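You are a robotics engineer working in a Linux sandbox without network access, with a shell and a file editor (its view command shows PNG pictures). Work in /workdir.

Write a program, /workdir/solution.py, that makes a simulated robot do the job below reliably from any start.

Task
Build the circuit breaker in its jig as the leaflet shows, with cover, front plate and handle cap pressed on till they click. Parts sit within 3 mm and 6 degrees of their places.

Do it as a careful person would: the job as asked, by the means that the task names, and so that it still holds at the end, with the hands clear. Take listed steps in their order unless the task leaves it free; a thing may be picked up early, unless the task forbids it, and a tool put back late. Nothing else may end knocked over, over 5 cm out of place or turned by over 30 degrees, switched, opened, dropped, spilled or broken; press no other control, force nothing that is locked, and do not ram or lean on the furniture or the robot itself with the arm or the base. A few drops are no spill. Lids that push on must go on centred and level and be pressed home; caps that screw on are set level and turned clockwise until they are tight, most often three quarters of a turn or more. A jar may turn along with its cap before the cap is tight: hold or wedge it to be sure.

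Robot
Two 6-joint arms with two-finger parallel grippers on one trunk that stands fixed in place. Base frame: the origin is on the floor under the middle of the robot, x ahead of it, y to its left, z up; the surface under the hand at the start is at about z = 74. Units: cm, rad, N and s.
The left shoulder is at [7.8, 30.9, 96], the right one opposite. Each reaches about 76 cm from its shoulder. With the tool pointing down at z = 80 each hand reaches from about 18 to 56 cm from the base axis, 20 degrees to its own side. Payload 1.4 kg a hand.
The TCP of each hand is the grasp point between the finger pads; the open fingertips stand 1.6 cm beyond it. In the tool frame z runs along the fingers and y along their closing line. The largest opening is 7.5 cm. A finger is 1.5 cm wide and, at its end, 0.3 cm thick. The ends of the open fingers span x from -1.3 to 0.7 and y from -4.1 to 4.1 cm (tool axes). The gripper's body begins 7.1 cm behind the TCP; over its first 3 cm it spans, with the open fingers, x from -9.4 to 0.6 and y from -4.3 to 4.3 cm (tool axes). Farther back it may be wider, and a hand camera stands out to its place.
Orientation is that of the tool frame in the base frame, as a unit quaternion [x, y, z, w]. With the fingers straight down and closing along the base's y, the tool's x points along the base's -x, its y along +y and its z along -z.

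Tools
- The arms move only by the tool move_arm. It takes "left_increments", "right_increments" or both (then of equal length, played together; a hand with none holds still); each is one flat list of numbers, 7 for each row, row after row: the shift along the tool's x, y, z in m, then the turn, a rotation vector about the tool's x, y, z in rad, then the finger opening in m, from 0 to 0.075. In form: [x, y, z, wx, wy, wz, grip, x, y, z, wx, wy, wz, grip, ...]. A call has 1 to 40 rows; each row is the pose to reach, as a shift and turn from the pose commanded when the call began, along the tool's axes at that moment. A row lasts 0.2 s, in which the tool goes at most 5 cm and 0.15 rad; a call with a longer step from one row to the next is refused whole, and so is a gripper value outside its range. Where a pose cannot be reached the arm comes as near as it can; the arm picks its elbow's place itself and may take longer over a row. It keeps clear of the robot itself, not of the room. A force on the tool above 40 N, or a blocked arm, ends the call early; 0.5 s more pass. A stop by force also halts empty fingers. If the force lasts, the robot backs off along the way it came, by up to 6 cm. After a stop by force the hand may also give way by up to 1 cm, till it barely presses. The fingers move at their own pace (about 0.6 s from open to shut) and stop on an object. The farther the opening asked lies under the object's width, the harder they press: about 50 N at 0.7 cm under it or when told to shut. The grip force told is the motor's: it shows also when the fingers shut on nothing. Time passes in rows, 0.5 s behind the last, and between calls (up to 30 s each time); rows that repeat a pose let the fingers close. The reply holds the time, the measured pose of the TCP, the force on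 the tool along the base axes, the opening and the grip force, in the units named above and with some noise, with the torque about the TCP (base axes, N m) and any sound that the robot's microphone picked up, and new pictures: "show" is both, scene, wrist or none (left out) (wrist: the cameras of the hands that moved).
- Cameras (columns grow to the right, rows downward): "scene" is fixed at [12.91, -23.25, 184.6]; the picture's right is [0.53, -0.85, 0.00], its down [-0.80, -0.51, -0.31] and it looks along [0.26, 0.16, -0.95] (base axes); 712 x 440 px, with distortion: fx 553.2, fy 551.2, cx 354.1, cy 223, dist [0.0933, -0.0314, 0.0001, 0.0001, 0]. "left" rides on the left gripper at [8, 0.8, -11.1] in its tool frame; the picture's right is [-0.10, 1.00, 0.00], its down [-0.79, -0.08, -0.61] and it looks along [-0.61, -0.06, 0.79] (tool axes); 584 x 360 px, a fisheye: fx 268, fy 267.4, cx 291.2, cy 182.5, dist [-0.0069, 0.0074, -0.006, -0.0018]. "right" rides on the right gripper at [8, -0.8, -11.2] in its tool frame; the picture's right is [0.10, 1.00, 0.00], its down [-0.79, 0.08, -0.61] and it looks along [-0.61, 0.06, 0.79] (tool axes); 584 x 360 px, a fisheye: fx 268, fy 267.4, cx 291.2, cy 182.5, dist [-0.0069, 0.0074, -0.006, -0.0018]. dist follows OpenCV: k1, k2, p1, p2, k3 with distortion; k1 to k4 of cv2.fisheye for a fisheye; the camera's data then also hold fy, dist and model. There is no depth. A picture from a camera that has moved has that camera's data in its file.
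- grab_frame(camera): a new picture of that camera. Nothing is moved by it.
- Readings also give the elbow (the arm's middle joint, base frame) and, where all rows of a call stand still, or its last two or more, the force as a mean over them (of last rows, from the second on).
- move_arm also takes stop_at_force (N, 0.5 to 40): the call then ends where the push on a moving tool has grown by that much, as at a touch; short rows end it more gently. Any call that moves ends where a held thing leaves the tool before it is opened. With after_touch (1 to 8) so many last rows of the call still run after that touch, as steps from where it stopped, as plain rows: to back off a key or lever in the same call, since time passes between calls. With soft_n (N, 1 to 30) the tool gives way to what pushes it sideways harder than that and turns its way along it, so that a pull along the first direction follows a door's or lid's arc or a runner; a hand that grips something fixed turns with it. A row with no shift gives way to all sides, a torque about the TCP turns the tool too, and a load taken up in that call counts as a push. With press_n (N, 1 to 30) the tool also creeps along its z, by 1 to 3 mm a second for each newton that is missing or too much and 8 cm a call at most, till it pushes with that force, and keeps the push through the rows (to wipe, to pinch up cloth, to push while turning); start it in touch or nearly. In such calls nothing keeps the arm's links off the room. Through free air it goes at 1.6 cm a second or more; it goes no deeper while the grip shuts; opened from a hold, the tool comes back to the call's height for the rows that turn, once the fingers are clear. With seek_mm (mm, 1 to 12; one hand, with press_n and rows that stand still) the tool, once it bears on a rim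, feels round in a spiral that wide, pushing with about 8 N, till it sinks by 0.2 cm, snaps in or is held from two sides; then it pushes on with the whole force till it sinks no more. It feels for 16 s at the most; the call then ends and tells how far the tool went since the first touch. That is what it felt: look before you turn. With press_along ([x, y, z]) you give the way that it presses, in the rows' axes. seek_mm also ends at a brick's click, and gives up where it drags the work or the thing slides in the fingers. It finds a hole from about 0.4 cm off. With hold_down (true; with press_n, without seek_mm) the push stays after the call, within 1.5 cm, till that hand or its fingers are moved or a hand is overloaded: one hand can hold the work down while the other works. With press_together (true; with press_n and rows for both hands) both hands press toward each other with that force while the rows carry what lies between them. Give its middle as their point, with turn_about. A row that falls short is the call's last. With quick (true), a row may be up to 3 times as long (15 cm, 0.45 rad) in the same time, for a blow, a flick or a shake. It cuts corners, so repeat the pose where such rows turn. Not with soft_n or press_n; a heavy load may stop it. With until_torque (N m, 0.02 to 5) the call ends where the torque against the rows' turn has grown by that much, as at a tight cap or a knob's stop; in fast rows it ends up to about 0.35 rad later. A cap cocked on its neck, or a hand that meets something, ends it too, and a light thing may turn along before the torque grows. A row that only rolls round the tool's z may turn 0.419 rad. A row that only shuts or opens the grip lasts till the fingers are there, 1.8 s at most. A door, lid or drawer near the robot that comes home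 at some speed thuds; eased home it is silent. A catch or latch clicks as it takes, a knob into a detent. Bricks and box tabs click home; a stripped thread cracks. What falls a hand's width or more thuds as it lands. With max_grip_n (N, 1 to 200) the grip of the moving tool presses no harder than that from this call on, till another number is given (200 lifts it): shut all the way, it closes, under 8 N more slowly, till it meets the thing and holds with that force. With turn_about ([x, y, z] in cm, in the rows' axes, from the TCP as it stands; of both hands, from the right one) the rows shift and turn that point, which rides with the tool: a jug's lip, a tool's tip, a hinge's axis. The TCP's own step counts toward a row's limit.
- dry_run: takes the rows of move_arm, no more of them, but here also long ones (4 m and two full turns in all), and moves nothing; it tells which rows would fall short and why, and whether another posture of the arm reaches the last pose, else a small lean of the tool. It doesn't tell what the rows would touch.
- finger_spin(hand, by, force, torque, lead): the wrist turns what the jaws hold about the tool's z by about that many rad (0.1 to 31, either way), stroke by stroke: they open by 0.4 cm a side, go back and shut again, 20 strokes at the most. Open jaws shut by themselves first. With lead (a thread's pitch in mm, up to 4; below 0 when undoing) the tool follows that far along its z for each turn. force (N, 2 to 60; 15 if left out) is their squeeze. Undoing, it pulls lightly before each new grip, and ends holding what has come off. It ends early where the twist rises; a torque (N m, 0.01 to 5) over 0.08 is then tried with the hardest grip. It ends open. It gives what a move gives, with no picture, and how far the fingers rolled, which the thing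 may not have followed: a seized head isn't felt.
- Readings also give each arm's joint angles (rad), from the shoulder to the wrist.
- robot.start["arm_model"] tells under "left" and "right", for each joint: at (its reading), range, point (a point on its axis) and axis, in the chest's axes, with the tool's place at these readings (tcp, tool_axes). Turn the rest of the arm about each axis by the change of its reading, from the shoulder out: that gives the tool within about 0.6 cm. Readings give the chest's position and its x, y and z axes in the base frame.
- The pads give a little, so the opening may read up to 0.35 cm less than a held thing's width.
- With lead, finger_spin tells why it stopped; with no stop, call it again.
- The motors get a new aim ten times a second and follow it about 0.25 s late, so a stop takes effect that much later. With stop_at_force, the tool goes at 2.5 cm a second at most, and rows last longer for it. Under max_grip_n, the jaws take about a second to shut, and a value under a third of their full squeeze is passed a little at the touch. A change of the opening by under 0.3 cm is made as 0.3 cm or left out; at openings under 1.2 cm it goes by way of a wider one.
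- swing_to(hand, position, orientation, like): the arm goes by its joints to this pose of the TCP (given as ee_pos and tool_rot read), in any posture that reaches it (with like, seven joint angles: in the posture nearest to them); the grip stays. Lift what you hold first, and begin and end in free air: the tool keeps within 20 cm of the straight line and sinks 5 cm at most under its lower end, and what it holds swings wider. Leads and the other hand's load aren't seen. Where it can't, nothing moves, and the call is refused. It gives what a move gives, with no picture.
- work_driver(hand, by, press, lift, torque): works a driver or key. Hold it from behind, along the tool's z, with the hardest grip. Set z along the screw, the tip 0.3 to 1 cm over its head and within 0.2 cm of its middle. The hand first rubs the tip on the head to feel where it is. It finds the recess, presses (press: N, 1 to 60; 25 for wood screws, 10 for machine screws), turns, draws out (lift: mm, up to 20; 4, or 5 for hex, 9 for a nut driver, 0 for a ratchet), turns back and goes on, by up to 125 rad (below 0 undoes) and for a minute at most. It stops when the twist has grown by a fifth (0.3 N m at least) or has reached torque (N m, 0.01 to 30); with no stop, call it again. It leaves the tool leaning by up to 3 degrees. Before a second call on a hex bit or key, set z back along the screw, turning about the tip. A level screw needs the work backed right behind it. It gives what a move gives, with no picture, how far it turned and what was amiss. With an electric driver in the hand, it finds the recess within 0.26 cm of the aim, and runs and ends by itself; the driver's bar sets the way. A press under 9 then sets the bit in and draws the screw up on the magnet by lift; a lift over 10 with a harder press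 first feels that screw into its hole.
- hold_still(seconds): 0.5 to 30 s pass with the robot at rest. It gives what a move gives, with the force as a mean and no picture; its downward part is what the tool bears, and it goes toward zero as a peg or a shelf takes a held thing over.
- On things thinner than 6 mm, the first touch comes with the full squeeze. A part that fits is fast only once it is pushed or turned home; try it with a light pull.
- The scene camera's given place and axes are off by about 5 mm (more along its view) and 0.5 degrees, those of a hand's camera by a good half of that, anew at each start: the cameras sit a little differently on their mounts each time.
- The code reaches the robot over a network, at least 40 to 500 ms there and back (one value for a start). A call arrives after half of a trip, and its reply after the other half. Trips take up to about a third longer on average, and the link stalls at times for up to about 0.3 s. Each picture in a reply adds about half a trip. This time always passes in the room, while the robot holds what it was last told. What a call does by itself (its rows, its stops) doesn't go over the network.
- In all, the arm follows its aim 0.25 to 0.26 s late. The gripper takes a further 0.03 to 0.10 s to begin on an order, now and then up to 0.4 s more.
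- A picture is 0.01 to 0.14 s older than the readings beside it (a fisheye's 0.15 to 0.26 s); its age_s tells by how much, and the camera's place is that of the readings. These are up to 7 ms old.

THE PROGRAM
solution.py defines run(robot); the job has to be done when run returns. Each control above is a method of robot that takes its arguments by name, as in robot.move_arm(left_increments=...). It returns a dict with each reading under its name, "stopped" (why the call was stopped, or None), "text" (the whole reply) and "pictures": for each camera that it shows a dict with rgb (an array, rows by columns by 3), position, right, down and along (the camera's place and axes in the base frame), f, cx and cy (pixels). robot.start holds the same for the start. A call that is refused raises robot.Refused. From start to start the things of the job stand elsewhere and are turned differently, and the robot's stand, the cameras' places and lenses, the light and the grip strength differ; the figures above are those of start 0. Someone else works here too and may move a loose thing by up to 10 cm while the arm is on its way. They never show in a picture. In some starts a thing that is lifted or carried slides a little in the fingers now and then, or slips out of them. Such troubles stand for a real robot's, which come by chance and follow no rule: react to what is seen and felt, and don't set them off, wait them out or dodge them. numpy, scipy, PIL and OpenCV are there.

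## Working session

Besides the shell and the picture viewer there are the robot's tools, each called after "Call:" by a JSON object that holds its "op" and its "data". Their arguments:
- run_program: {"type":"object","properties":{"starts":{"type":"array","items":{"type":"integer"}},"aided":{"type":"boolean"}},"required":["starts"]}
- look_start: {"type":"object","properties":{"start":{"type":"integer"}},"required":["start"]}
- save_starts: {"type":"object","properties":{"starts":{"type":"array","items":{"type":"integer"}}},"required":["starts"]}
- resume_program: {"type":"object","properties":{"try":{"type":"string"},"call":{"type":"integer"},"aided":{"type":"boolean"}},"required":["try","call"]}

Start 0 reads:
time_s: 0.0
left_ee_pos: [27.97, 43.98, 96.4]
left_tool_rot: [-0.003, 1.0, 0.004, -0.004]
left_wrist_force: [0.3, -1.0, 0.4]
left_moment: [0.02, 0.01, -0.04]
left_opening: 7.5
left_finger_force: 0.0
left_joint angles: [-0.483, 0.105, 0.0, 1.78, 1.258, 1.581, -0.476]
left_elbow: [10.2, 32.19, 122.29]
right_ee_pos: [32.32, -22.59, 96.62]
right_tool_rot: [0.0, 1.0, 0.005, 0.003]
right_wrist_force: [-0.2, -0.7, 0.1]
right_moment: [0.0, -0.01, 0.0]
right_opening: 7.5
right_finger_force: 0.0
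right_joint angles: [0.232, 0.161, 0.0, 1.705, 1.269, 1.562, 0.232]
right_elbow: [12.11, -28.6, 122.11]
chest position: [0.0, 0.01, 96.0]
chest axes: [[1.0, 0.0, 0.0], [0.0, 1.0, 0.0], [0.0, 0.0, 1.0]]
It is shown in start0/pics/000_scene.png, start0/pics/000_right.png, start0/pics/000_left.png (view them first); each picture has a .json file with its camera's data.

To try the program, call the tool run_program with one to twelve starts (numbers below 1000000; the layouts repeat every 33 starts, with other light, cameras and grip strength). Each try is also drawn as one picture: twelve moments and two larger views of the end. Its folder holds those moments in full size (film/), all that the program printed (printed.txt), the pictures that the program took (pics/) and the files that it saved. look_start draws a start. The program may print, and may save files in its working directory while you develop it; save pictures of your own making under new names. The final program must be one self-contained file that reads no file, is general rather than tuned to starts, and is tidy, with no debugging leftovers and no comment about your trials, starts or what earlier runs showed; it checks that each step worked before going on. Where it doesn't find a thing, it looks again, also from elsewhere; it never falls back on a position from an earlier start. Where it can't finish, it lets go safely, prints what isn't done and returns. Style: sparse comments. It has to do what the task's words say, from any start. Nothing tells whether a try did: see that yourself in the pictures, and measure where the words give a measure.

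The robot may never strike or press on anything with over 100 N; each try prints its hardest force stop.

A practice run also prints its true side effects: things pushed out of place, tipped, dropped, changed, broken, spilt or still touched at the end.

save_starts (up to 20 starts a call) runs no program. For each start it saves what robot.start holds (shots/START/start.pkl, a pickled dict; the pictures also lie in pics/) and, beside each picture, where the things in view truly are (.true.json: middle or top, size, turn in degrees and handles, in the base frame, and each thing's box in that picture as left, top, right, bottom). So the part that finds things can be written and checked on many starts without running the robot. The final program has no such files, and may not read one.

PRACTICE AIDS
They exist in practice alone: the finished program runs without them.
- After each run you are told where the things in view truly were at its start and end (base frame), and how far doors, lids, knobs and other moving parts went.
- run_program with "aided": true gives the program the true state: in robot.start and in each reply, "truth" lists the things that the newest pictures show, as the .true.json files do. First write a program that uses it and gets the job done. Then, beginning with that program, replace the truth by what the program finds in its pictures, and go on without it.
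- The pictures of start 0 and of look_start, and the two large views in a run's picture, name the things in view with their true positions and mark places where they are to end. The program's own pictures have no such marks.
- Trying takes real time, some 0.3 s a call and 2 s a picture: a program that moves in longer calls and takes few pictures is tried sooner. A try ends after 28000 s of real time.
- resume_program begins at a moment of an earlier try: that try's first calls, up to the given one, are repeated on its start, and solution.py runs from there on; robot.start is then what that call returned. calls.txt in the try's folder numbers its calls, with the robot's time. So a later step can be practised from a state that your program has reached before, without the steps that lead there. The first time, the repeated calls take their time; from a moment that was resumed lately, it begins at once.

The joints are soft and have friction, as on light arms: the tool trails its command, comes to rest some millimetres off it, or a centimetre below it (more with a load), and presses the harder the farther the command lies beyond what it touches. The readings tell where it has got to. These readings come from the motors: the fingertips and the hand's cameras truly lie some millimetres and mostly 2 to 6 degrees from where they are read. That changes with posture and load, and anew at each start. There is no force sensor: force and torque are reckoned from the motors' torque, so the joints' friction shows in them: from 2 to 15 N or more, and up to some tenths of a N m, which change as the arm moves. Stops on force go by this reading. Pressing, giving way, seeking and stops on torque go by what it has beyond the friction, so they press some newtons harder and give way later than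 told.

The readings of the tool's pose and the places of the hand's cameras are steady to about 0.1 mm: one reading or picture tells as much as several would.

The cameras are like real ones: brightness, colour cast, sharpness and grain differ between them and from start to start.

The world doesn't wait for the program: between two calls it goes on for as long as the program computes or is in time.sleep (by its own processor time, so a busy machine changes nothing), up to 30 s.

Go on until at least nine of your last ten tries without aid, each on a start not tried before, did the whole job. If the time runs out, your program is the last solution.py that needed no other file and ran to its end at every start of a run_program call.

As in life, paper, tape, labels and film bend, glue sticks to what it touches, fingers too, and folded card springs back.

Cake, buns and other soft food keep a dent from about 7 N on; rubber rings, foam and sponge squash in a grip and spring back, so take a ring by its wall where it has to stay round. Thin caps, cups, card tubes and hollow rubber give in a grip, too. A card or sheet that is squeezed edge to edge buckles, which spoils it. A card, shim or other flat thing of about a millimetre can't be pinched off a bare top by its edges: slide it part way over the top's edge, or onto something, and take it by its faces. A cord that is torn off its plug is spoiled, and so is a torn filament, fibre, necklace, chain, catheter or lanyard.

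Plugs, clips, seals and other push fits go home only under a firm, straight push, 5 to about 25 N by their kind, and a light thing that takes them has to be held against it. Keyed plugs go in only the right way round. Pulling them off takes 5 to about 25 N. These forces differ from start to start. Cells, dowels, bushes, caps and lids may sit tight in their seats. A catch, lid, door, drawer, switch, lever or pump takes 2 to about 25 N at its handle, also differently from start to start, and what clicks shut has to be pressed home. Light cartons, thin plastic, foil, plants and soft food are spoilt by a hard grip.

```bash
cd /workdir; ls -laR . | head -50; cat start0/pics/*.json; nproc; free -g; python3 -c "import cv2, scipy, numpy, sys; print(cv2.__version__, scipy.__version__, numpy.__version__, sys.version)"
```

```text
.:
total 16
drwxr-xr-x  4 agent agent 4096 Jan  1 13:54 .
drwxr-xr-x 22 root  root  4096 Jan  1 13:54 ..
drwxr-xr-x  2 agent agent 4096 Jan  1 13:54 pics
drwxr-xr-x  3 agent agent 4096 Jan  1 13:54 start0

./pics:
total 8
drwxr-xr-x 2 agent agent 4096 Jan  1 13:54 .
drwxr-xr-x 4 agent agent 4096 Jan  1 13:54 ..

./start0:
total 12
drwxr-xr-x 3 agent agent 4096 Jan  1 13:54 .
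drwxr-xr-x 4 agent agent 4096 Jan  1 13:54 ..
drwxr-xr-x 2 agent agent 4096 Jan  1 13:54 pics

./start0/pics:
total 1052
drwxr-xr-x 2 agent agent   4096 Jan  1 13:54 .
drwxr-xr-x 3 agent agent   4096 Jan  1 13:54 ..
-rw-r--r-- 1 agent agent    273 Jan  1  1970 000_left.json
-rw-r--r-- 1 agent agent 293341 Jan  1  1970 000_left.png
-rw-r--r-- 1 agent agent    274 Jan  1  1970 000_right.json
-rw-r--r-- 1 agent agent 338219 Jan  1  1970 000_right.png
-rw-r--r-- 1 agent agent    274 Jan  1  1970 000_scene.json
-rw-r--r-- 1 agent agent 421295 Jan  1  1970 000_scene.png
{"position": [20.02, 44.63, 107.44], "right": [0.0926, 0.9956, 0.0065], "down": [0.7916, -0.0776, 0.606], "along": [0.6039, -0.0509, -0.7954], "f": 268.0, "cx": 291.2, "cy": 182.5, "fy": 267.4, "dist": [-0.0069, 0.0074, -0.006, -0.0018], "model": "fisheye", "age_s": 0.199}{"position": [24.24, -23.48, 107.67], "right": [-0.0975, 0.9952, 0.0086], "down": [0.7844, 0.0715, 0.6162], "along": [0.6126, 0.0668, -0.7876], "f": 268.0, "cx": 291.2, "cy": 182.5, "fy": 267.4, "dist": [-0.0069, 0.0074, -0.006, -0.0018], "model": "fisheye", "age_s": 0.235}{"position": [12.91, -23.25, 184.6], "right": [0.5346, -0.8451, 0.0], "down": [-0.8039, -0.5086, -0.3083], "along": [0.2605, 0.1648, -0.9513], "f": 553.2, "cx": 354.1, "cy": 223.0, "fy": 551.2, "dist": [0.0933, -0.0314, 0.0001, 0.0001, 0], "model": "radial", "age_s": 0.025}2
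               total        used        free      shared  buff/cache   available
Mem:               3           0           3           0           0           3
Swap:              0           0           0
4.12.0 1.16.1 2.3.5 3.13.15 (main, Aug  5 2026, 12:25:43) [GCC 15.3.0]
```

View /workdir/start0/pics/000_scene.png

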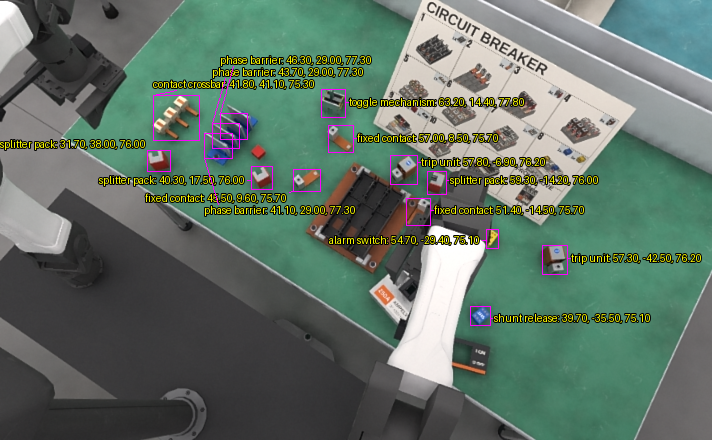

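View /workdir/start0/pics/000_right.png

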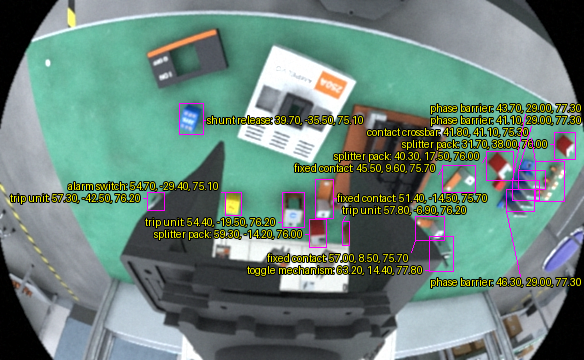

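View /workdir/start0/pics/000_left.png

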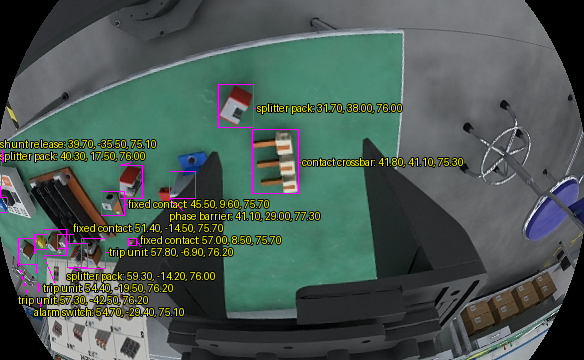

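Call:
{"op": "save_starts", "data": {"starts": [0,1,2,3,4,5,6,7,8,9,10,11,12,13,14,15,16,17,18,19]}}

```text
shots/0: start.pkl, pics/000_scene.true.json, pics/000_right.true.json, pics/000_left.true.json
shots/1: start.pkl, pics/000_scene.true.json, pics/000_right.true.json, pics/000_left.true.json
shots/2: start.pkl, pics/000_scene.true.json, pics/000_right.true.json, pics/000_left.true.json
shots/3: start.pkl, pics/000_scene.true.json, pics/000_right.true.json, pics/000_left.true.json
shots/4: start.pkl, pics/000_scene.true.json, pics/000_right.true.json, pics/000_left.true.json
shots/5: start.pkl, pics/000_scene.true.json, pics/000_right.true.json, pics/000_left.true.json
shots/6: start.pkl, pics/000_scene.true.json, pics/000_right.true.json, pics/000_left.true.json
shots/7: start.pkl, pics/000_scene.true.json, pics/000_right.true.json, pics/000_left.true.json
shots/8: start.pkl, pics/000_scene.true.json, pics/000_right.true.json, pics/000_left.true.json
shots/9: start.pkl, pics/000_scene.true.json, pics/000_right.true.json, pics/000_left.true.json
shots/10: start.pkl, pics/000_scene.true.json, pics/000_right.true.json, pics/000_left.true.json
shots/11: start.pkl, pics/000_scene.true.json, pics/000_right.true.json, pics/000_left.true.json
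shots/12: start.pkl, pics/000_scene.true.json, pics/000_right.true.json, pics/000_left.true.json
shots/13: start.pkl, pics/000_scene.true.json, pics/000_right.true.json, pics/000_left.true.json
shots/14: start.pkl, pics/000_scene.true.json, pics/000_right.true.json, pics/000_left.true.json
shots/15: start.pkl, pics/000_scene.true.json, pics/000_right.true.json, pics/000_left.true.json
shots/16: start.pkl, pics/000_scene.true.json, pics/000_right.true.json, pics/000_left.true.json
shots/17: start.pkl, pics/000_scene.true.json, pics/000_right.true.json, pics/000_left.true.json
shots/18: start.pkl, pics/000_scene.true.json, pics/000_right.true.json, pics/000_left.true.json
shots/19: start.pkl, pics/000_scene.true.json, pics/000_right.true.json, pics/000_left.true.json
```

```bash
cd /workdir; ls -R shots/0; cat shots/0/pics/000_scene.true.json; echo; python3 -c "
import pickle
s=pickle.load(open('shots/0/start.pkl','rb'))
for k,v in s.items():
    if k=='pictures':
        for c,p in v.items(): print(c,{a:(b if a!='rgb' else b.shape) for a,b in p.items()})
    else: print(k,repr(v))
"
```

```text
shots/0:
pics
start.pkl

shots/0/pics:
000_left.json
000_left.png
000_left.true.json
000_right.json
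000_right.png
000_right.true.json
000_scene.json
000_scene.png
000_scene.true.json
{"time_s": 0.0, "things": [{"name": "fixed contact", "centre": [51.4, -14.5, 75.7], "size": [2.0, 5.5, 3.4], "yaw": -91.0, "tilt": 0, "foot_top_z": [74.0, 77.4], "box": [406, 198, 430, 225]}, {"name": "splitter pack", "centre": [59.3, -14.2, 76.0], "size": [3.0, 2.6, 4.0], "yaw": -168.0, "tilt": 0, "foot_top_z": [74.0, 78.0], "box": [427, 171, 446, 194]}, {"name": "trip unit", "centre": [57.8, -6.9, 76.2], "size": [3.0, 4.9, 4.4], "yaw": -110.0, "tilt": 0, "foot_top_z": [74.0, 78.4], "box": [390, 155, 417, 184]}, {"name": "fixed contact", "centre": [57.0, 8.5, 75.7], "size": [2.0, 5.5, 3.4], "yaw": -5.0, "tilt": 0, "foot_top_z": [74.0, 77.4], "box": [328, 125, 353, 152]}, {"name": "splitter pack", "centre": [31.7, 38.0, 76.0], "size": [3.0, 2.6, 4.0], "yaw": 139.0, "tilt": 0, "foot_top_z": [74.0, 78.0], "box": [147, 150, 170, 171]}, {"name": "trip unit", "centre": [54.4, -19.5, 76.2], "size": [3.0, 4.9, 4.4], "yaw": 90.0, "tilt": 0, "foot_top_z": [74.0, 78.4]}, {"name": "fixed contact", "centre": [45.5, 9.6, 75.7], "size": [2.0, 5.5, 3.4], "yaw": 72.0, "tilt": 0, "foot_top_z": [74.0, 77.4], "box": [293, 169, 320, 191]}, {"name": "splitter pack", "centre": [40.3, 17.5, 76.0], "size": [3.0, 2.6, 4.0], "yaw": 155.0, "tilt": 0, "foot_top_z": [74.0, 78.0], "box": [251, 166, 272, 189]}, {"name": "trip unit", "centre": [57.3, -42.5, 76.2], "size": [3.0, 4.9, 4.4], "yaw": -52.0, "tilt": 0, "foot_top_z": [74.0, 78.4], "box": [542, 245, 567, 274]}, {"name": "contact crossbar", "centre": [41.8, 41.1, 75.3], "size": [9.8, 5.3, 2.6], "yaw": 178.0, "tilt": 0, "foot_top_z": [74.0, 76.6], "box": [153, 95, 199, 140]}, {"name": "toggle mechanism", "centre": [63.2, 14.4, 77.8], "size": [3.0, 4.3, 7.5], "yaw":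 11.0, "tilt": 0, "foot_top_z": [74.0, 81.5], "box": [321, 89, 345, 117]}, {"name": "alarm switch", "centre": [54.7, -29.4, 75.1], "size": [2.2, 3.0, 2.2], "yaw": 84.0, "tilt": 0, "foot_top_z": [74.0, 76.2], "box": [486, 229, 498, 248]}, {"name": "shunt release", "centre": [39.7, -35.5, 75.1], "size": [2.2, 3.0, 2.2], "yaw": 71.0, "tilt": 0, "foot_top_z": [74.0, 76.2], "box": [470, 306, 490, 325]}, {"name": "phase barrier", "centre": [41.1, 29.0, 77.3], "size": [0.5, 5.5, 5.6], "yaw": 0.0, "tilt": 0, "foot_top_z": [74.5, 80.1], "box": [204, 133, 232, 158]}, {"name": "phase barrier", "centre": [43.7, 29.0, 77.3], "size": [0.5, 5.5, 5.6], "yaw": 0.0, "tilt": 0, "foot_top_z": [74.5, 80.1], "box": [212, 123, 239, 148]}, {"name": "phase barrier", "centre": [46.3, 29.0, 77.3], "size": [0.5, 5.5, 5.6], "yaw": 0.0, "tilt": 0, "foot_top_z": [74.5, 80.1], "box": [220, 113, 247, 139]}]}
stopped None
text 'time_s: 0.0\nleft_ee_pos: [27.97, 43.98, 96.4]\nleft_tool_rot: [-0.003, 1.0, 0.004, -0.004]\nleft_wrist_force: [0.3, -1.0, 0.4]\nleft_moment: [0.02, 0.01, -0.04]\nleft_opening: 7.5\nleft_finger_force: 0.0\nleft_joint angles: [-0.483, 0.105, 0.0, 1.78, 1.258, 1.581, -0.476]\nleft_elbow: [10.2, 32.19, 122.29]\nright_ee_pos: [32.32, -22.59, 96.62]\nright_tool_rot: [0.0, 1.0, 0.005, 0.003]\nright_wrist_force: [-0.2, -0.7, 0.1]\nright_moment: [0.0, -0.01, 0.0]\nright_opening: 7.5\nright_finger_force: 0.0\nright_joint angles: [0.232, 0.161, 0.0, 1.705, 1.269, 1.562, 0.232]\nright_elbow: [12.11, -28.6, 122.11]\nchest position: [0.0, 0.01, 96.0]\nchest axes: [[1.0, 0.0, 0.0], [0.0, 1.0, 0.0], [0.0, 0.0, 1.0]]'
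time_s 0.0
left_ee_pos [27.97, 43.98, 96.4]
left_tool_rot [-0.003, 1.0, 0.004, -0.004]
left_wrist_force [0.3, -1.0, 0.4]
left_moment [0.02, 0.01, -0.04]
left_opening 7.5
left_finger_force 0.0
left_joint angles [-0.483, 0.105, 0.0, 1.78, 1.258, 1.581, -0.476]
left_elbow [10.2, 32.19, 122.29]
right_ee_pos [32.32, -22.59, 96.62]
right_tool_rot [0.0, 1.0, 0.005, 0.003]
right_wrist_force [-0.2, -0.7, 0.1]
right_moment [0.0, -0.01, 0.0]
right_opening 7.5
right_finger_force 0.0
right_joint angles [0.232, 0.161, 0.0, 1.705, 1.269, 1.562, 0.232]
right_elbow [12.11, -28.6, 122.11]
chest position [0.0, 0.01, 96.0]
chest axes [[1.0, 0.0, 0.0], [0.0, 1.0, 0.0], [0.0, 0.0, 1.0]]
scene {'position': array([ 12.91, -23.25, 184.6 ]), 'right': array([ 0.5346, -0.8451,  0.    ]), 'down': array([-0.8039, -0.5086, -0.3083]), 'along': array([ 0.2605,  0.1648, -0.9513]), 'f': 553.2, 'cx': 354.1, 'cy': 223.0, 'fy': 551.2, 'dist': array([ 0.0933, -0.0314,  0.0001,  0.0001,  0.    ]), 'model': 'radial', 'age_s': 0.025, 'rgb': (440, 712, 3)}
right {'position': array([ 24.24, -23.48, 107.67]), 'right': array([-0.0975,  0.9952,  0.0086]), 'down': array([0.7844, 0.0715, 0.6162]), 'along': array([ 0.6126,  0.0668, -0.7876]), 'f': 268.0, 'cx': 291.2, 'cy': 182.5, 'fy': 267.4, 'dist': array([-0.0069,  0.0074, -0.006 , -0.0018]), 'model': 'fisheye', 'age_s': 0.235, 'rgb': (360, 584, 3)}
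left {'position': array([ 20.02,  44.63, 107.44]), 'right': array([0.0926, 0.9956, 0.0065]), 'down': array([ 0.7916, -0.0776,  0.606 ]), 'along': array([ 0.6039, -0.0509, -0.7954]), 'f': 268.0, 'cx': 291.2, 'cy': 182.5, 'fy': 267.4, 'dist': array([-0.0069,  0.0074, -0.006 , -0.0018]), 'model': 'fisheye', 'age_s': 0.199, 'rgb': (360, 584, 3)}
arm_model {'left': {'at': [-0.48258, 0.10437, 0.0, 1.78093, 1.25803, 1.58092, -0.477], 'range': [[-2.58309, 3.01942], [-1.53589, 2.05949], [0.0, 0.0], [0.03491, 3.05433], [-1.53589, 1.53589], [0.03491, 3.10669], [-2.05949, 2.05949]], 'point': [[6.0, 30.0, -4.09], [7.77, 30.93, 0.0], [7.77, 30.93, 0.0], [10.21, 32.2, 26.26], [32.49, 43.88, 24.38], [35.98, 45.71, 16.97], [32.46, 43.9, 13.45]], 'axis': [[0.0, 0.0, -1.0], [-0.4641, 0.8858, 0.0], [0.0, 0.0, 0.0], [-0.4641, 0.8858, 0.0], [-0.4641, 0.8858, 0.0], [0.8858, 0.4641, -0.0018], [0.0063, -0.0081, 0.9999]], 'slides': [False, False, False, False, False, False, False], 'tcp': [27.97, 43.98, 0.38], 'tool_axes': [[-1.0, -0.0056, 0.0062], [-0.0056, 1.0, 0.0081], [-0.0063, 0.0081, -0.9999]]}, 'right': {'at': [0.2323, 0.16109, 0.0, 1.70519, 1.26816, 1.56242, 0.23178], 'range': [[-2.58309, 3.01942], [-1.53589, 2.05949], [0.0, 0.0], [0.03491, 3.05433], [-1.53589, 1.53589], [0.03491, 3.10669], [-2.05949, 2.05949]], 'point': [[6.0, -30.0, -4.09], [7.95, -29.54, 0.0], [7.95, -29.54, 0.0], [12.07, -28.56, 26.06], [36.58, -22.76, 24.66], [40.47, -21.85, 17.29], [36.65, -22.72, 13.73]], 'axis': [[0.0, 0.0, 1.0], [-0.2302, 0.9731, 0.0], [0.0, 0.0, 0.0], [-0.2302, 0.9731, 0.0], [-0.2302, 0.9731, 0.0], [-0.9731, -0.2302, -0.0071], [0.005, 0.0098, -0.9999]], 'slides': [False, False, False, False, False, False, False], 'tcp': [32.31, -22.59, 0.61], 'tool_axes': [[-1.0, -0.0004, -0.005], [-0.0005, 1.0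, 0.0098], [0.005, 0.0098, -0.9999]]}}
```

```bash
cd /workdir; mkdir -p v; python3 -c "
import cv2
im=cv2.imread('shots/0/pics/000_scene.png')
cv2.imwrite('v/a.png',cv2.resize(im,None,fx=2.5,fy=2.5,interpolation=cv2.INTER_CUBIC))
"
```

```text
(no output)
```

View /workdir/v/a.png

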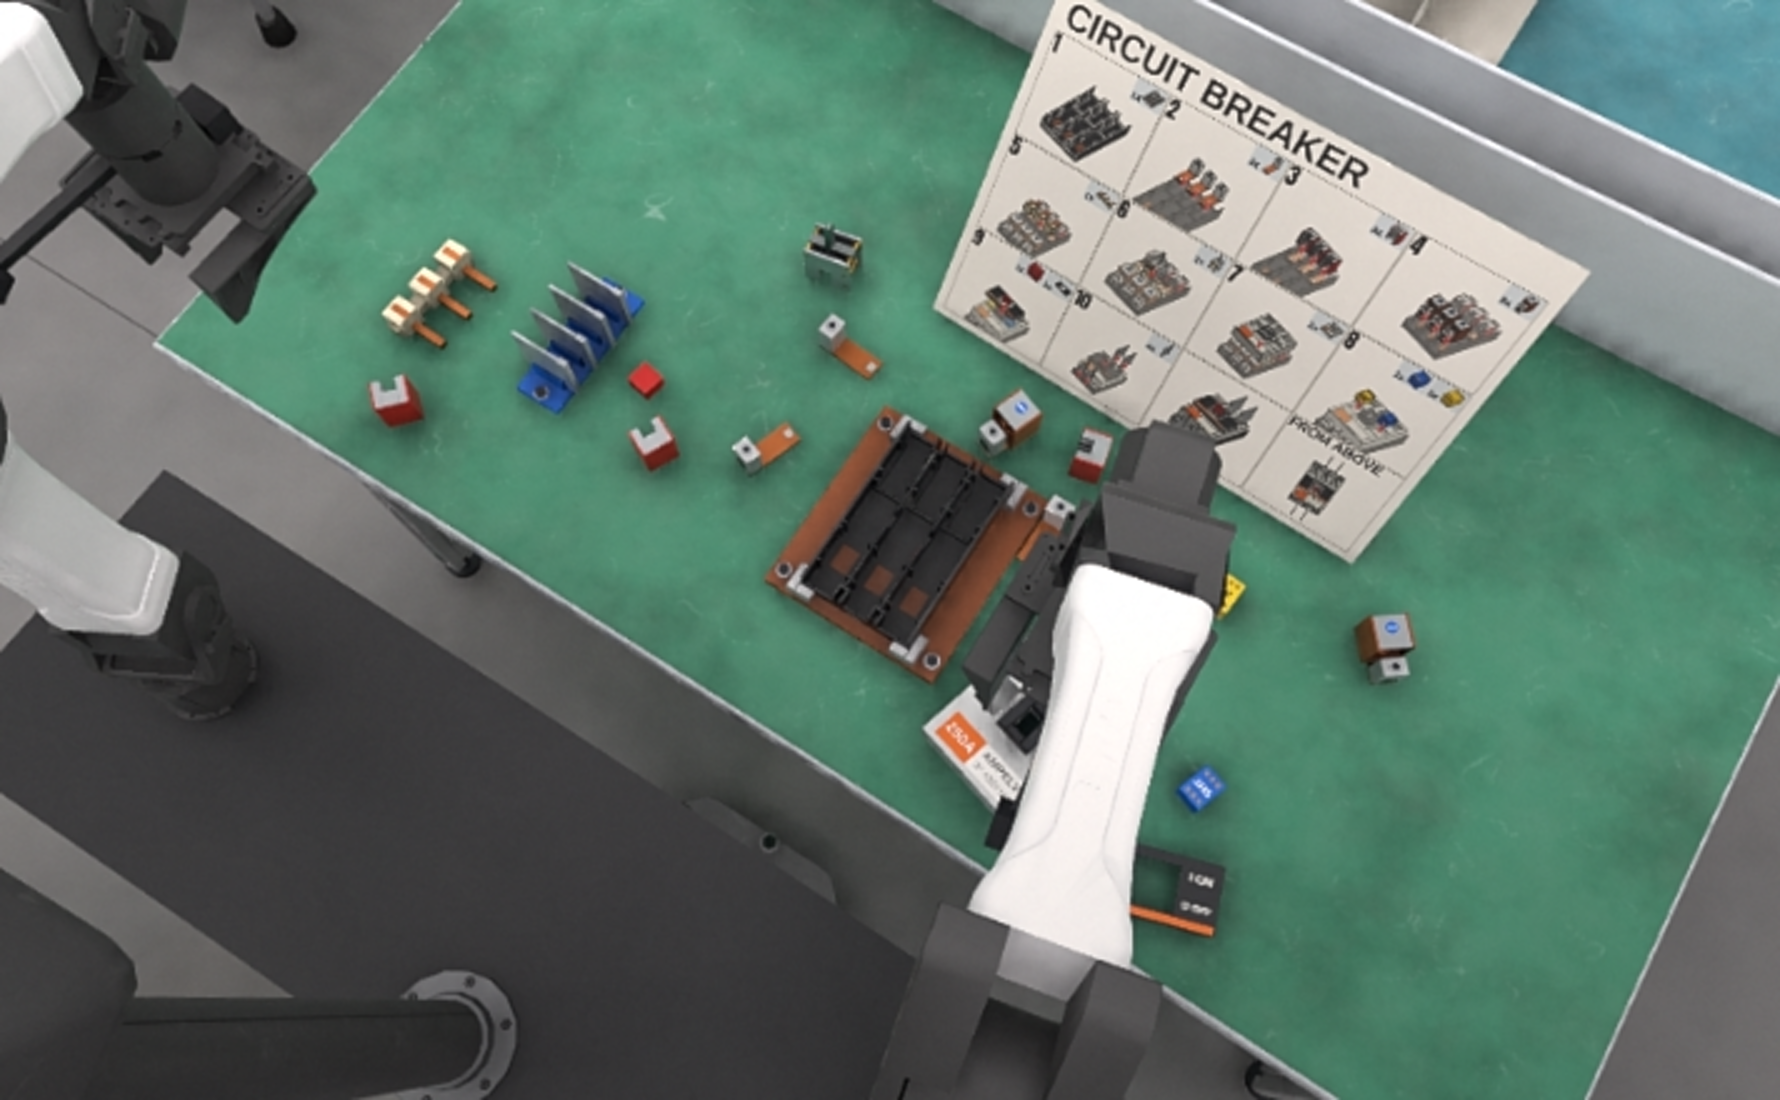

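```bash
cd /workdir; python3 -c "
import cv2, numpy as np
for k in range(0,20,6):
    ims=[cv2.imread(f'shots/{i}/pics/000_scene.png') for i in range(k+1,min(k+7,20))]
    while len(ims)<6: ims.append(np.zeros((440,712,3),np.uint8))
    print([i.shape for i in ims])
    ims=[cv2.resize(i,(890,550),interpolation=cv2.INTER_CUBIC) for i in ims]
    cv2.imwrite(f'v/m{k}.png',np.vstack([np.hstack(ims[j:j+2]) for j in (0,2,4)]))
"
```

```text
[(440, 712, 3), (440, 712, 3), (440, 712, 3), (440, 712, 3), (440, 712, 3), (440, 712, 3)]
[(440, 712, 3), (440, 712, 3), (440, 712, 3), (440, 712, 3), (440, 712, 3), (440, 712, 3)]
[(440, 712, 3), (440, 712, 3), (440, 712, 3), (440, 712, 3), (440, 712, 3), (440, 712, 3)]
[(440, 712, 3), (440, 712, 3), (440, 712, 3), (440, 712, 3), (440, 712, 3), (440, 712, 3)]
```

View /workdir/v/m0.png

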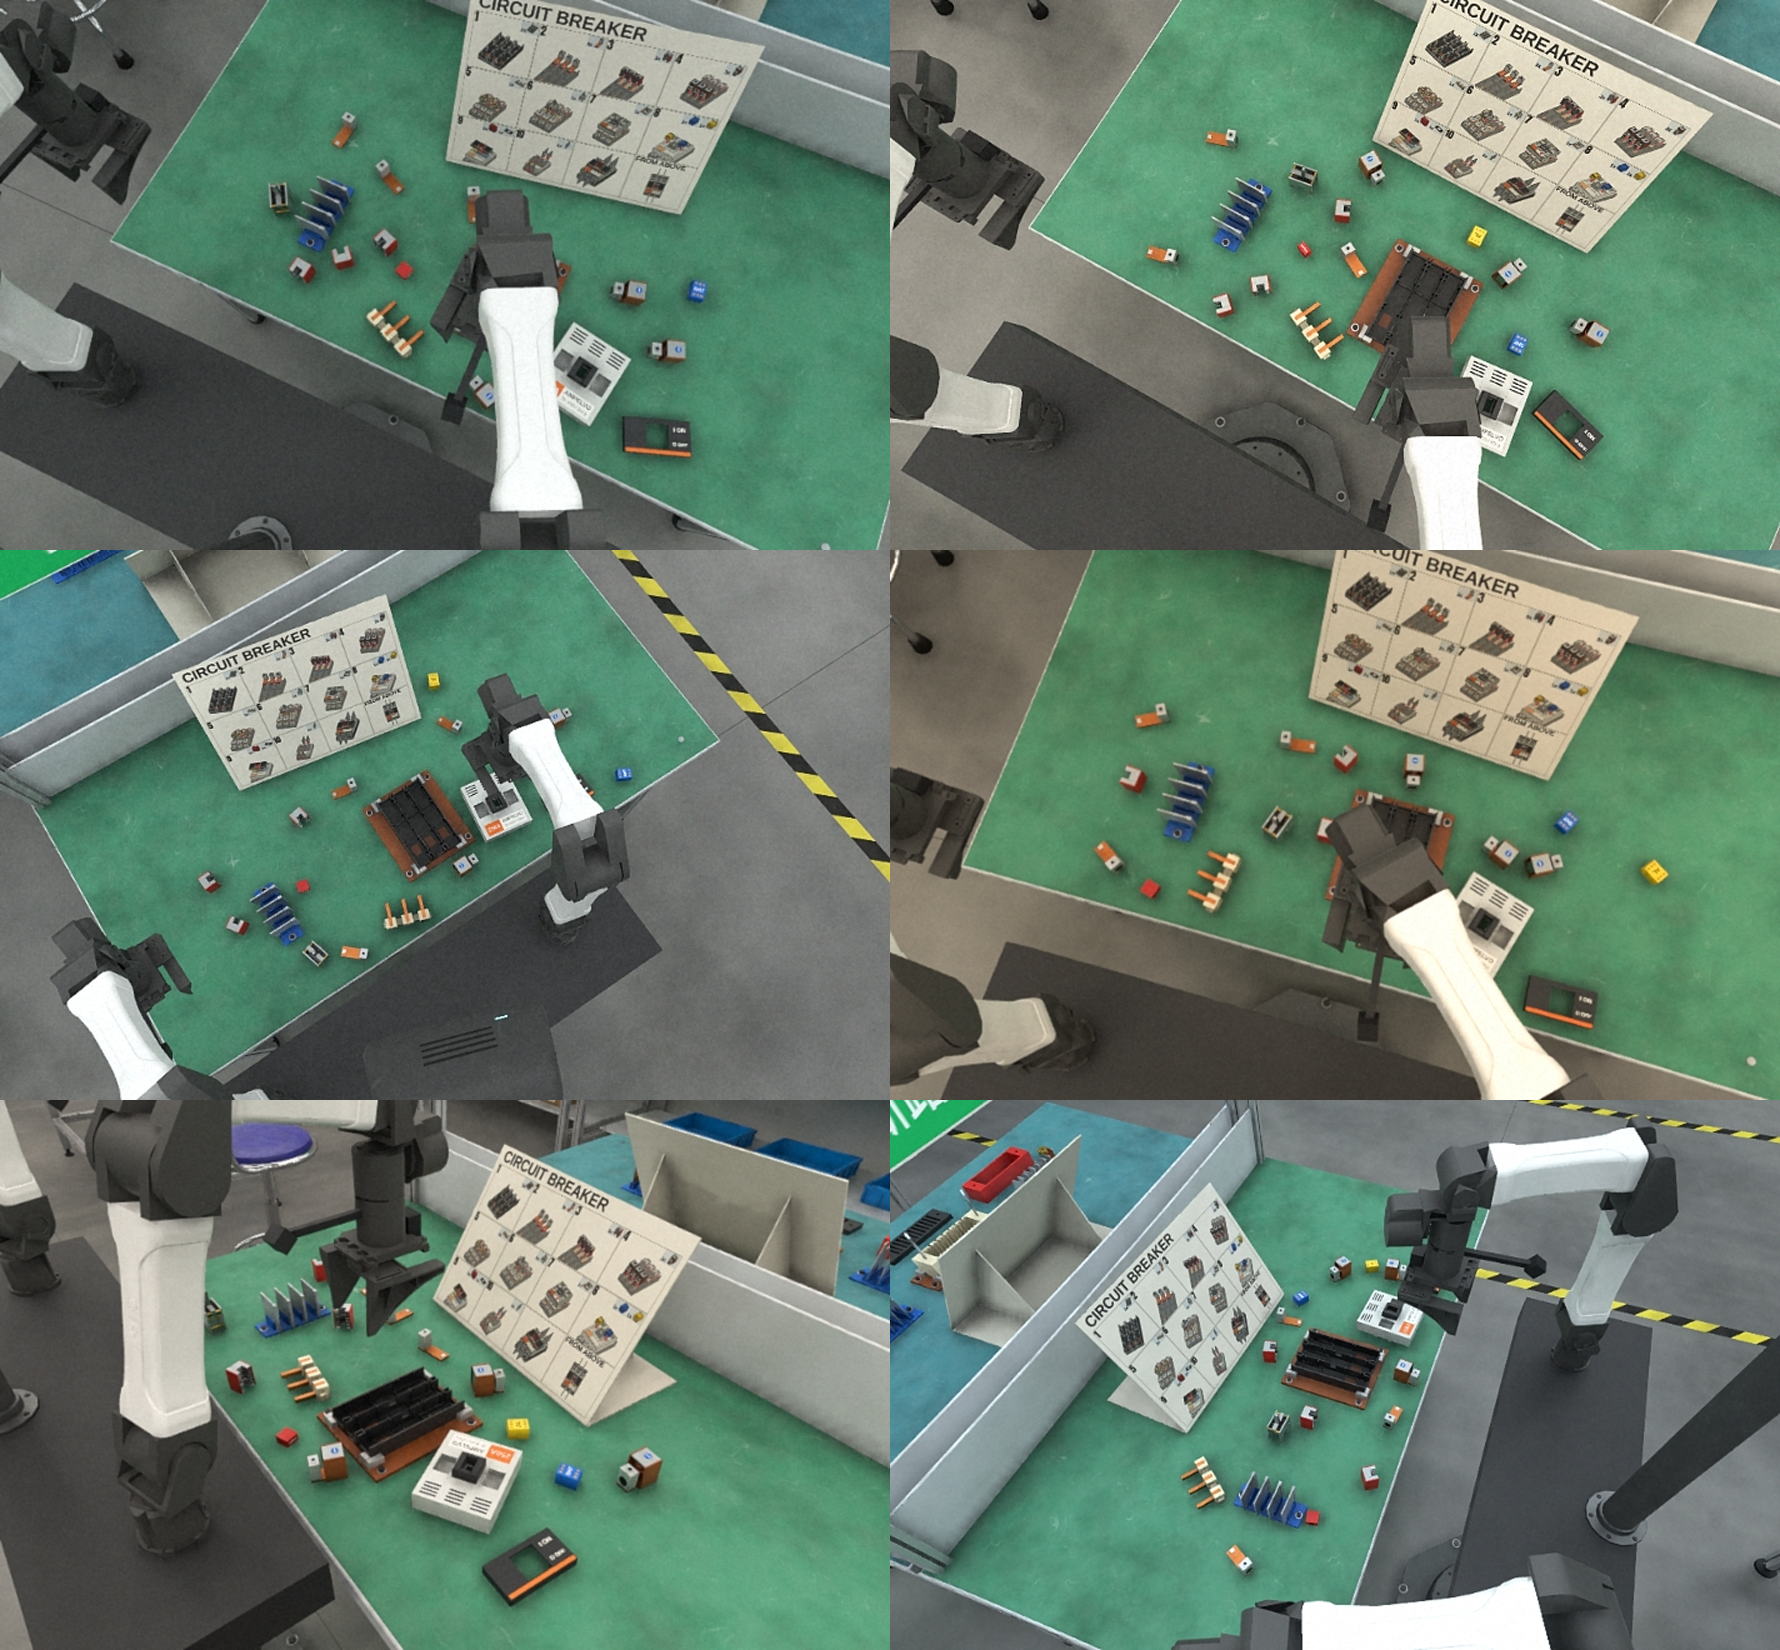

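Call:
{"op": "look_start", "data": {"start": 1}}

```text
time_s: 0.0
left_ee_pos: [28.59, 42.39, 96.52]
left_tool_rot: [-0.001, 1.0, 0.004, -0.003]
left_wrist_force: [-0.2, 0.5, -0.4]
left_moment: [0.0, 0.01, 0.01]
left_opening: 7.51
left_finger_force: 0.1
left_joint angles: [-0.426, 0.098, 0.0, 1.782, 1.264, 1.581, -0.424]
left_elbow: [10.19, 31.9, 122.31]
right_ee_pos: [29.51, -15.54, 100.45]
right_tool_rot: [0.0, 1.0, 0.004, 0.0]
right_wrist_force: [0.1, 0.3, -0.8]
right_moment: [-0.02, -0.04, -0.01]
right_opening: 7.51
right_finger_force: 0.1
right_joint angles: [0.475, 0.161, 0.0, 1.553, 1.424, 1.564, 0.475]
right_elbow: [11.48, -27.11, 122.1]
chest position: [-0.0, -0.0, 96.01]
chest axes: [[1.0, 0.0, 0.0], [0.0, 1.0, 0.0], [0.0, 0.0, 1.0]]
pictures: runs/002_start1/pics/000_scene.png, runs/002_start1/pics/000_right.png, runs/002_start1/pics/000_left.png
```

View /workdir/v/m6.png

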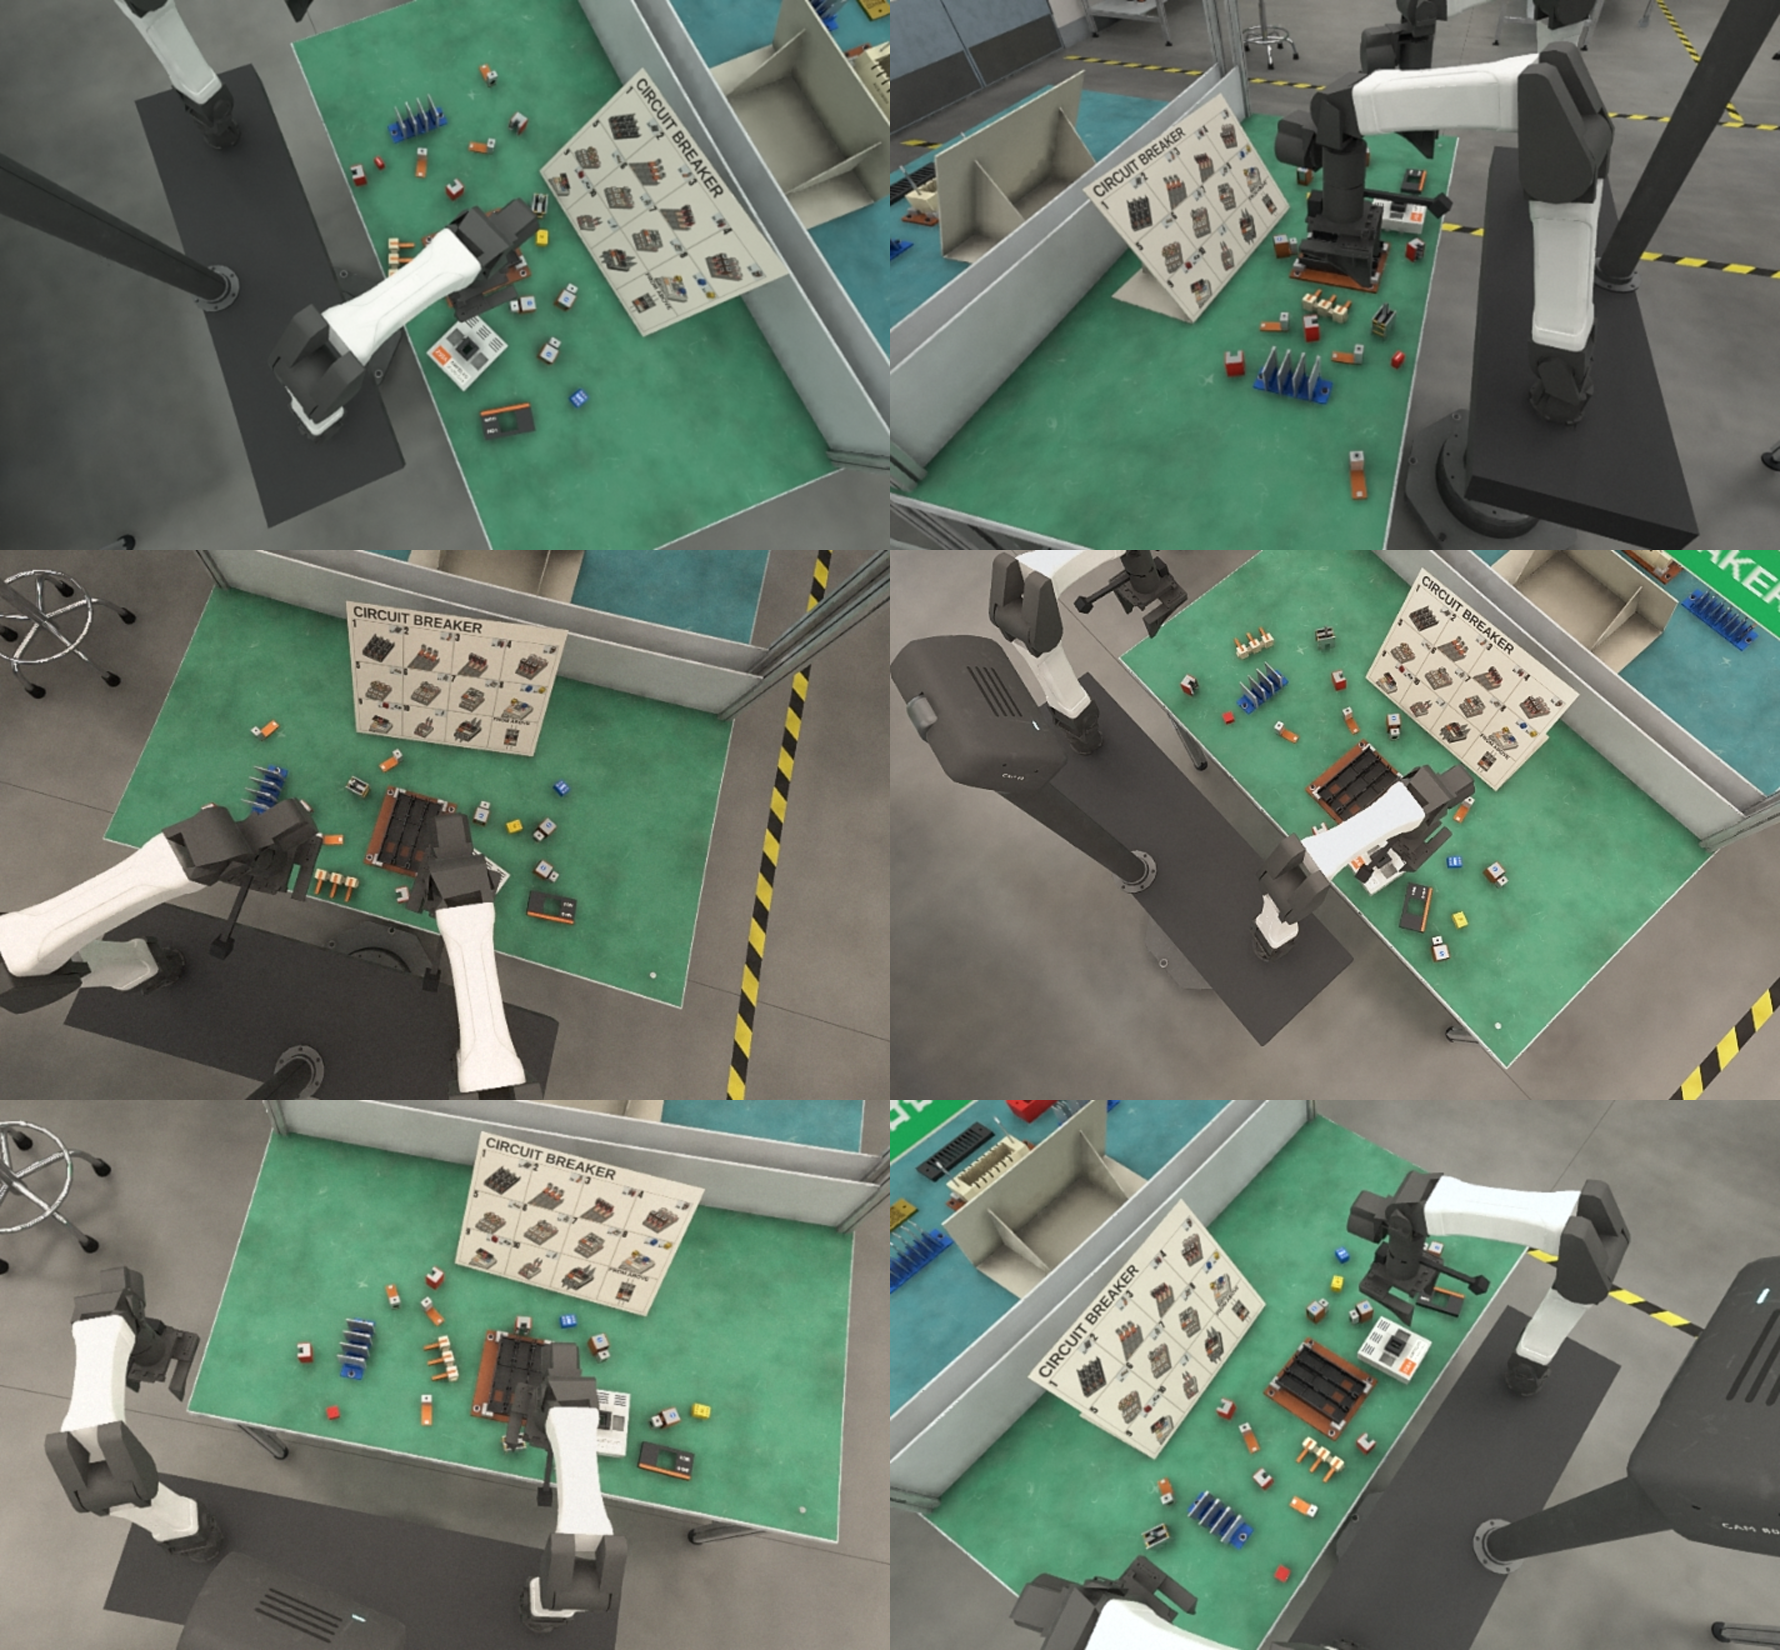

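View /workdir/runs/002_start1/pics/000_scene.png

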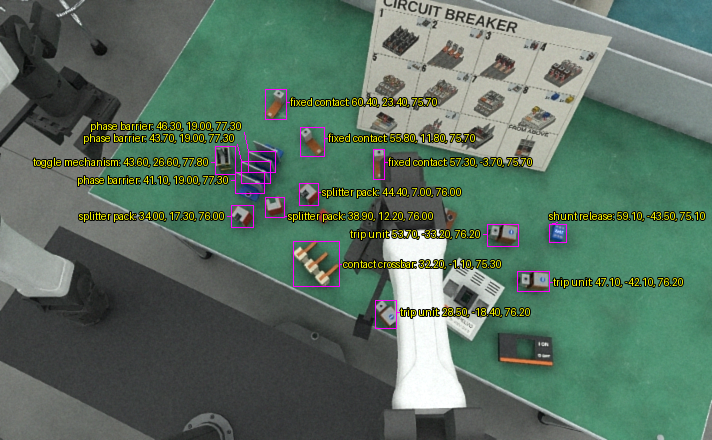

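Call:
{"op": "save_starts", "data": {"starts": [20,21,22,23,24,25,26,27,28,29,30,31,32,33,34,35,36,37,38,39]}}

```text
shots/20: start.pkl, pics/000_scene.true.json, pics/000_right.true.json, pics/000_left.true.json
shots/21: start.pkl, pics/000_scene.true.json, pics/000_right.true.json, pics/000_left.true.json
shots/22: start.pkl, pics/000_scene.true.json, pics/000_right.true.json, pics/000_left.true.json
shots/23: start.pkl, pics/000_scene.true.json, pics/000_right.true.json, pics/000_left.true.json
shots/24: start.pkl, pics/000_scene.true.json, pics/000_right.true.json, pics/000_left.true.json
shots/25: start.pkl, pics/000_scene.true.json, pics/000_right.true.json, pics/000_left.true.json
shots/26: start.pkl, pics/000_scene.true.json, pics/000_right.true.json, pics/000_left.true.json
shots/27: start.pkl, pics/000_scene.true.json, pics/000_right.true.json, pics/000_left.true.json
shots/28: start.pkl, pics/000_scene.true.json, pics/000_right.true.json, pics/000_left.true.json
shots/29: start.pkl, pics/000_scene.true.json, pics/000_right.true.json, pics/000_left.true.json
shots/30: start.pkl, pics/000_scene.true.json, pics/000_right.true.json, pics/000_left.true.json
shots/31: start.pkl, pics/000_scene.true.json, pics/000_right.true.json, pics/000_left.true.json
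shots/32: start.pkl, pics/000_scene.true.json, pics/000_right.true.json, pics/000_left.true.json
shots/33: start.pkl, pics/000_scene.true.json, pics/000_right.true.json, pics/000_left.true.json
shots/34: start.pkl, pics/000_scene.true.json, pics/000_right.true.json, pics/000_left.true.json
shots/35: start.pkl, pics/000_scene.true.json, pics/000_right.true.json, pics/000_left.true.json
shots/36: start.pkl, pics/000_scene.true.json, pics/000_right.true.json, pics/000_left.true.json
shots/37: start.pkl, pics/000_scene.true.json, pics/000_right.true.json, pics/000_left.true.json
shots/38: start.pkl, pics/000_scene.true.json, pics/000_right.true.json, pics/000_left.true.json
shots/39: start.pkl, pics/000_scene.true.json, pics/000_right.true.json, pics/000_left.true.json
```

```bash
cd /workdir; ls; cat > stat.py <<'E'
import json,glob,collections,numpy as np,pickle
D=collections.defaultdict(list)
for i in range(40):
    seen={}
    for c in ('scene','left','right'):
        for t in json.load(open(f'shots/{i}/pics/000_{c}.true.json'))['things']:
            seen[(t['name'],tuple(t['centre']))]=t
    s=pickle.load(open(f'shots/{i}/start.pkl','rb'))
    b=[t for t in seen.values() if t['name']=='phase barrier']
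    print(i,len(seen),s['left_ee_pos'],s['right_ee_pos'],s['scene']['position'],round(s['scene']['f']),s['left']['f'],s['right']['f'],b[0]['centre'] if b else None,b[0]['yaw'] if b else None)
    for t in seen.values(): D[t['name']].append(t['centre']+[t['yaw'],t['tilt']]+t['size'])
for k,v in D.items():
    v=np.array(v);print(k,len(v),v.min(0),v.max(0))
E
mv stat.py stats1.py; python3 stats1.py
```

```text
pics
runs
shots
start0
vTraceback (most recent call last):
  File "/workdir/stats1.py", line 10, in <module>
    print(i,len(seen),s['left_ee_pos'],s['right_ee_pos'],s['scene']['position'],round(s['scene']['f']),s['left']['f'],s['right']['f'],b[0]['centre'] if b else None,b[0]['yaw'] if b else None)
                                                         ~^^^^^^^^^
KeyError: 'scene'
```

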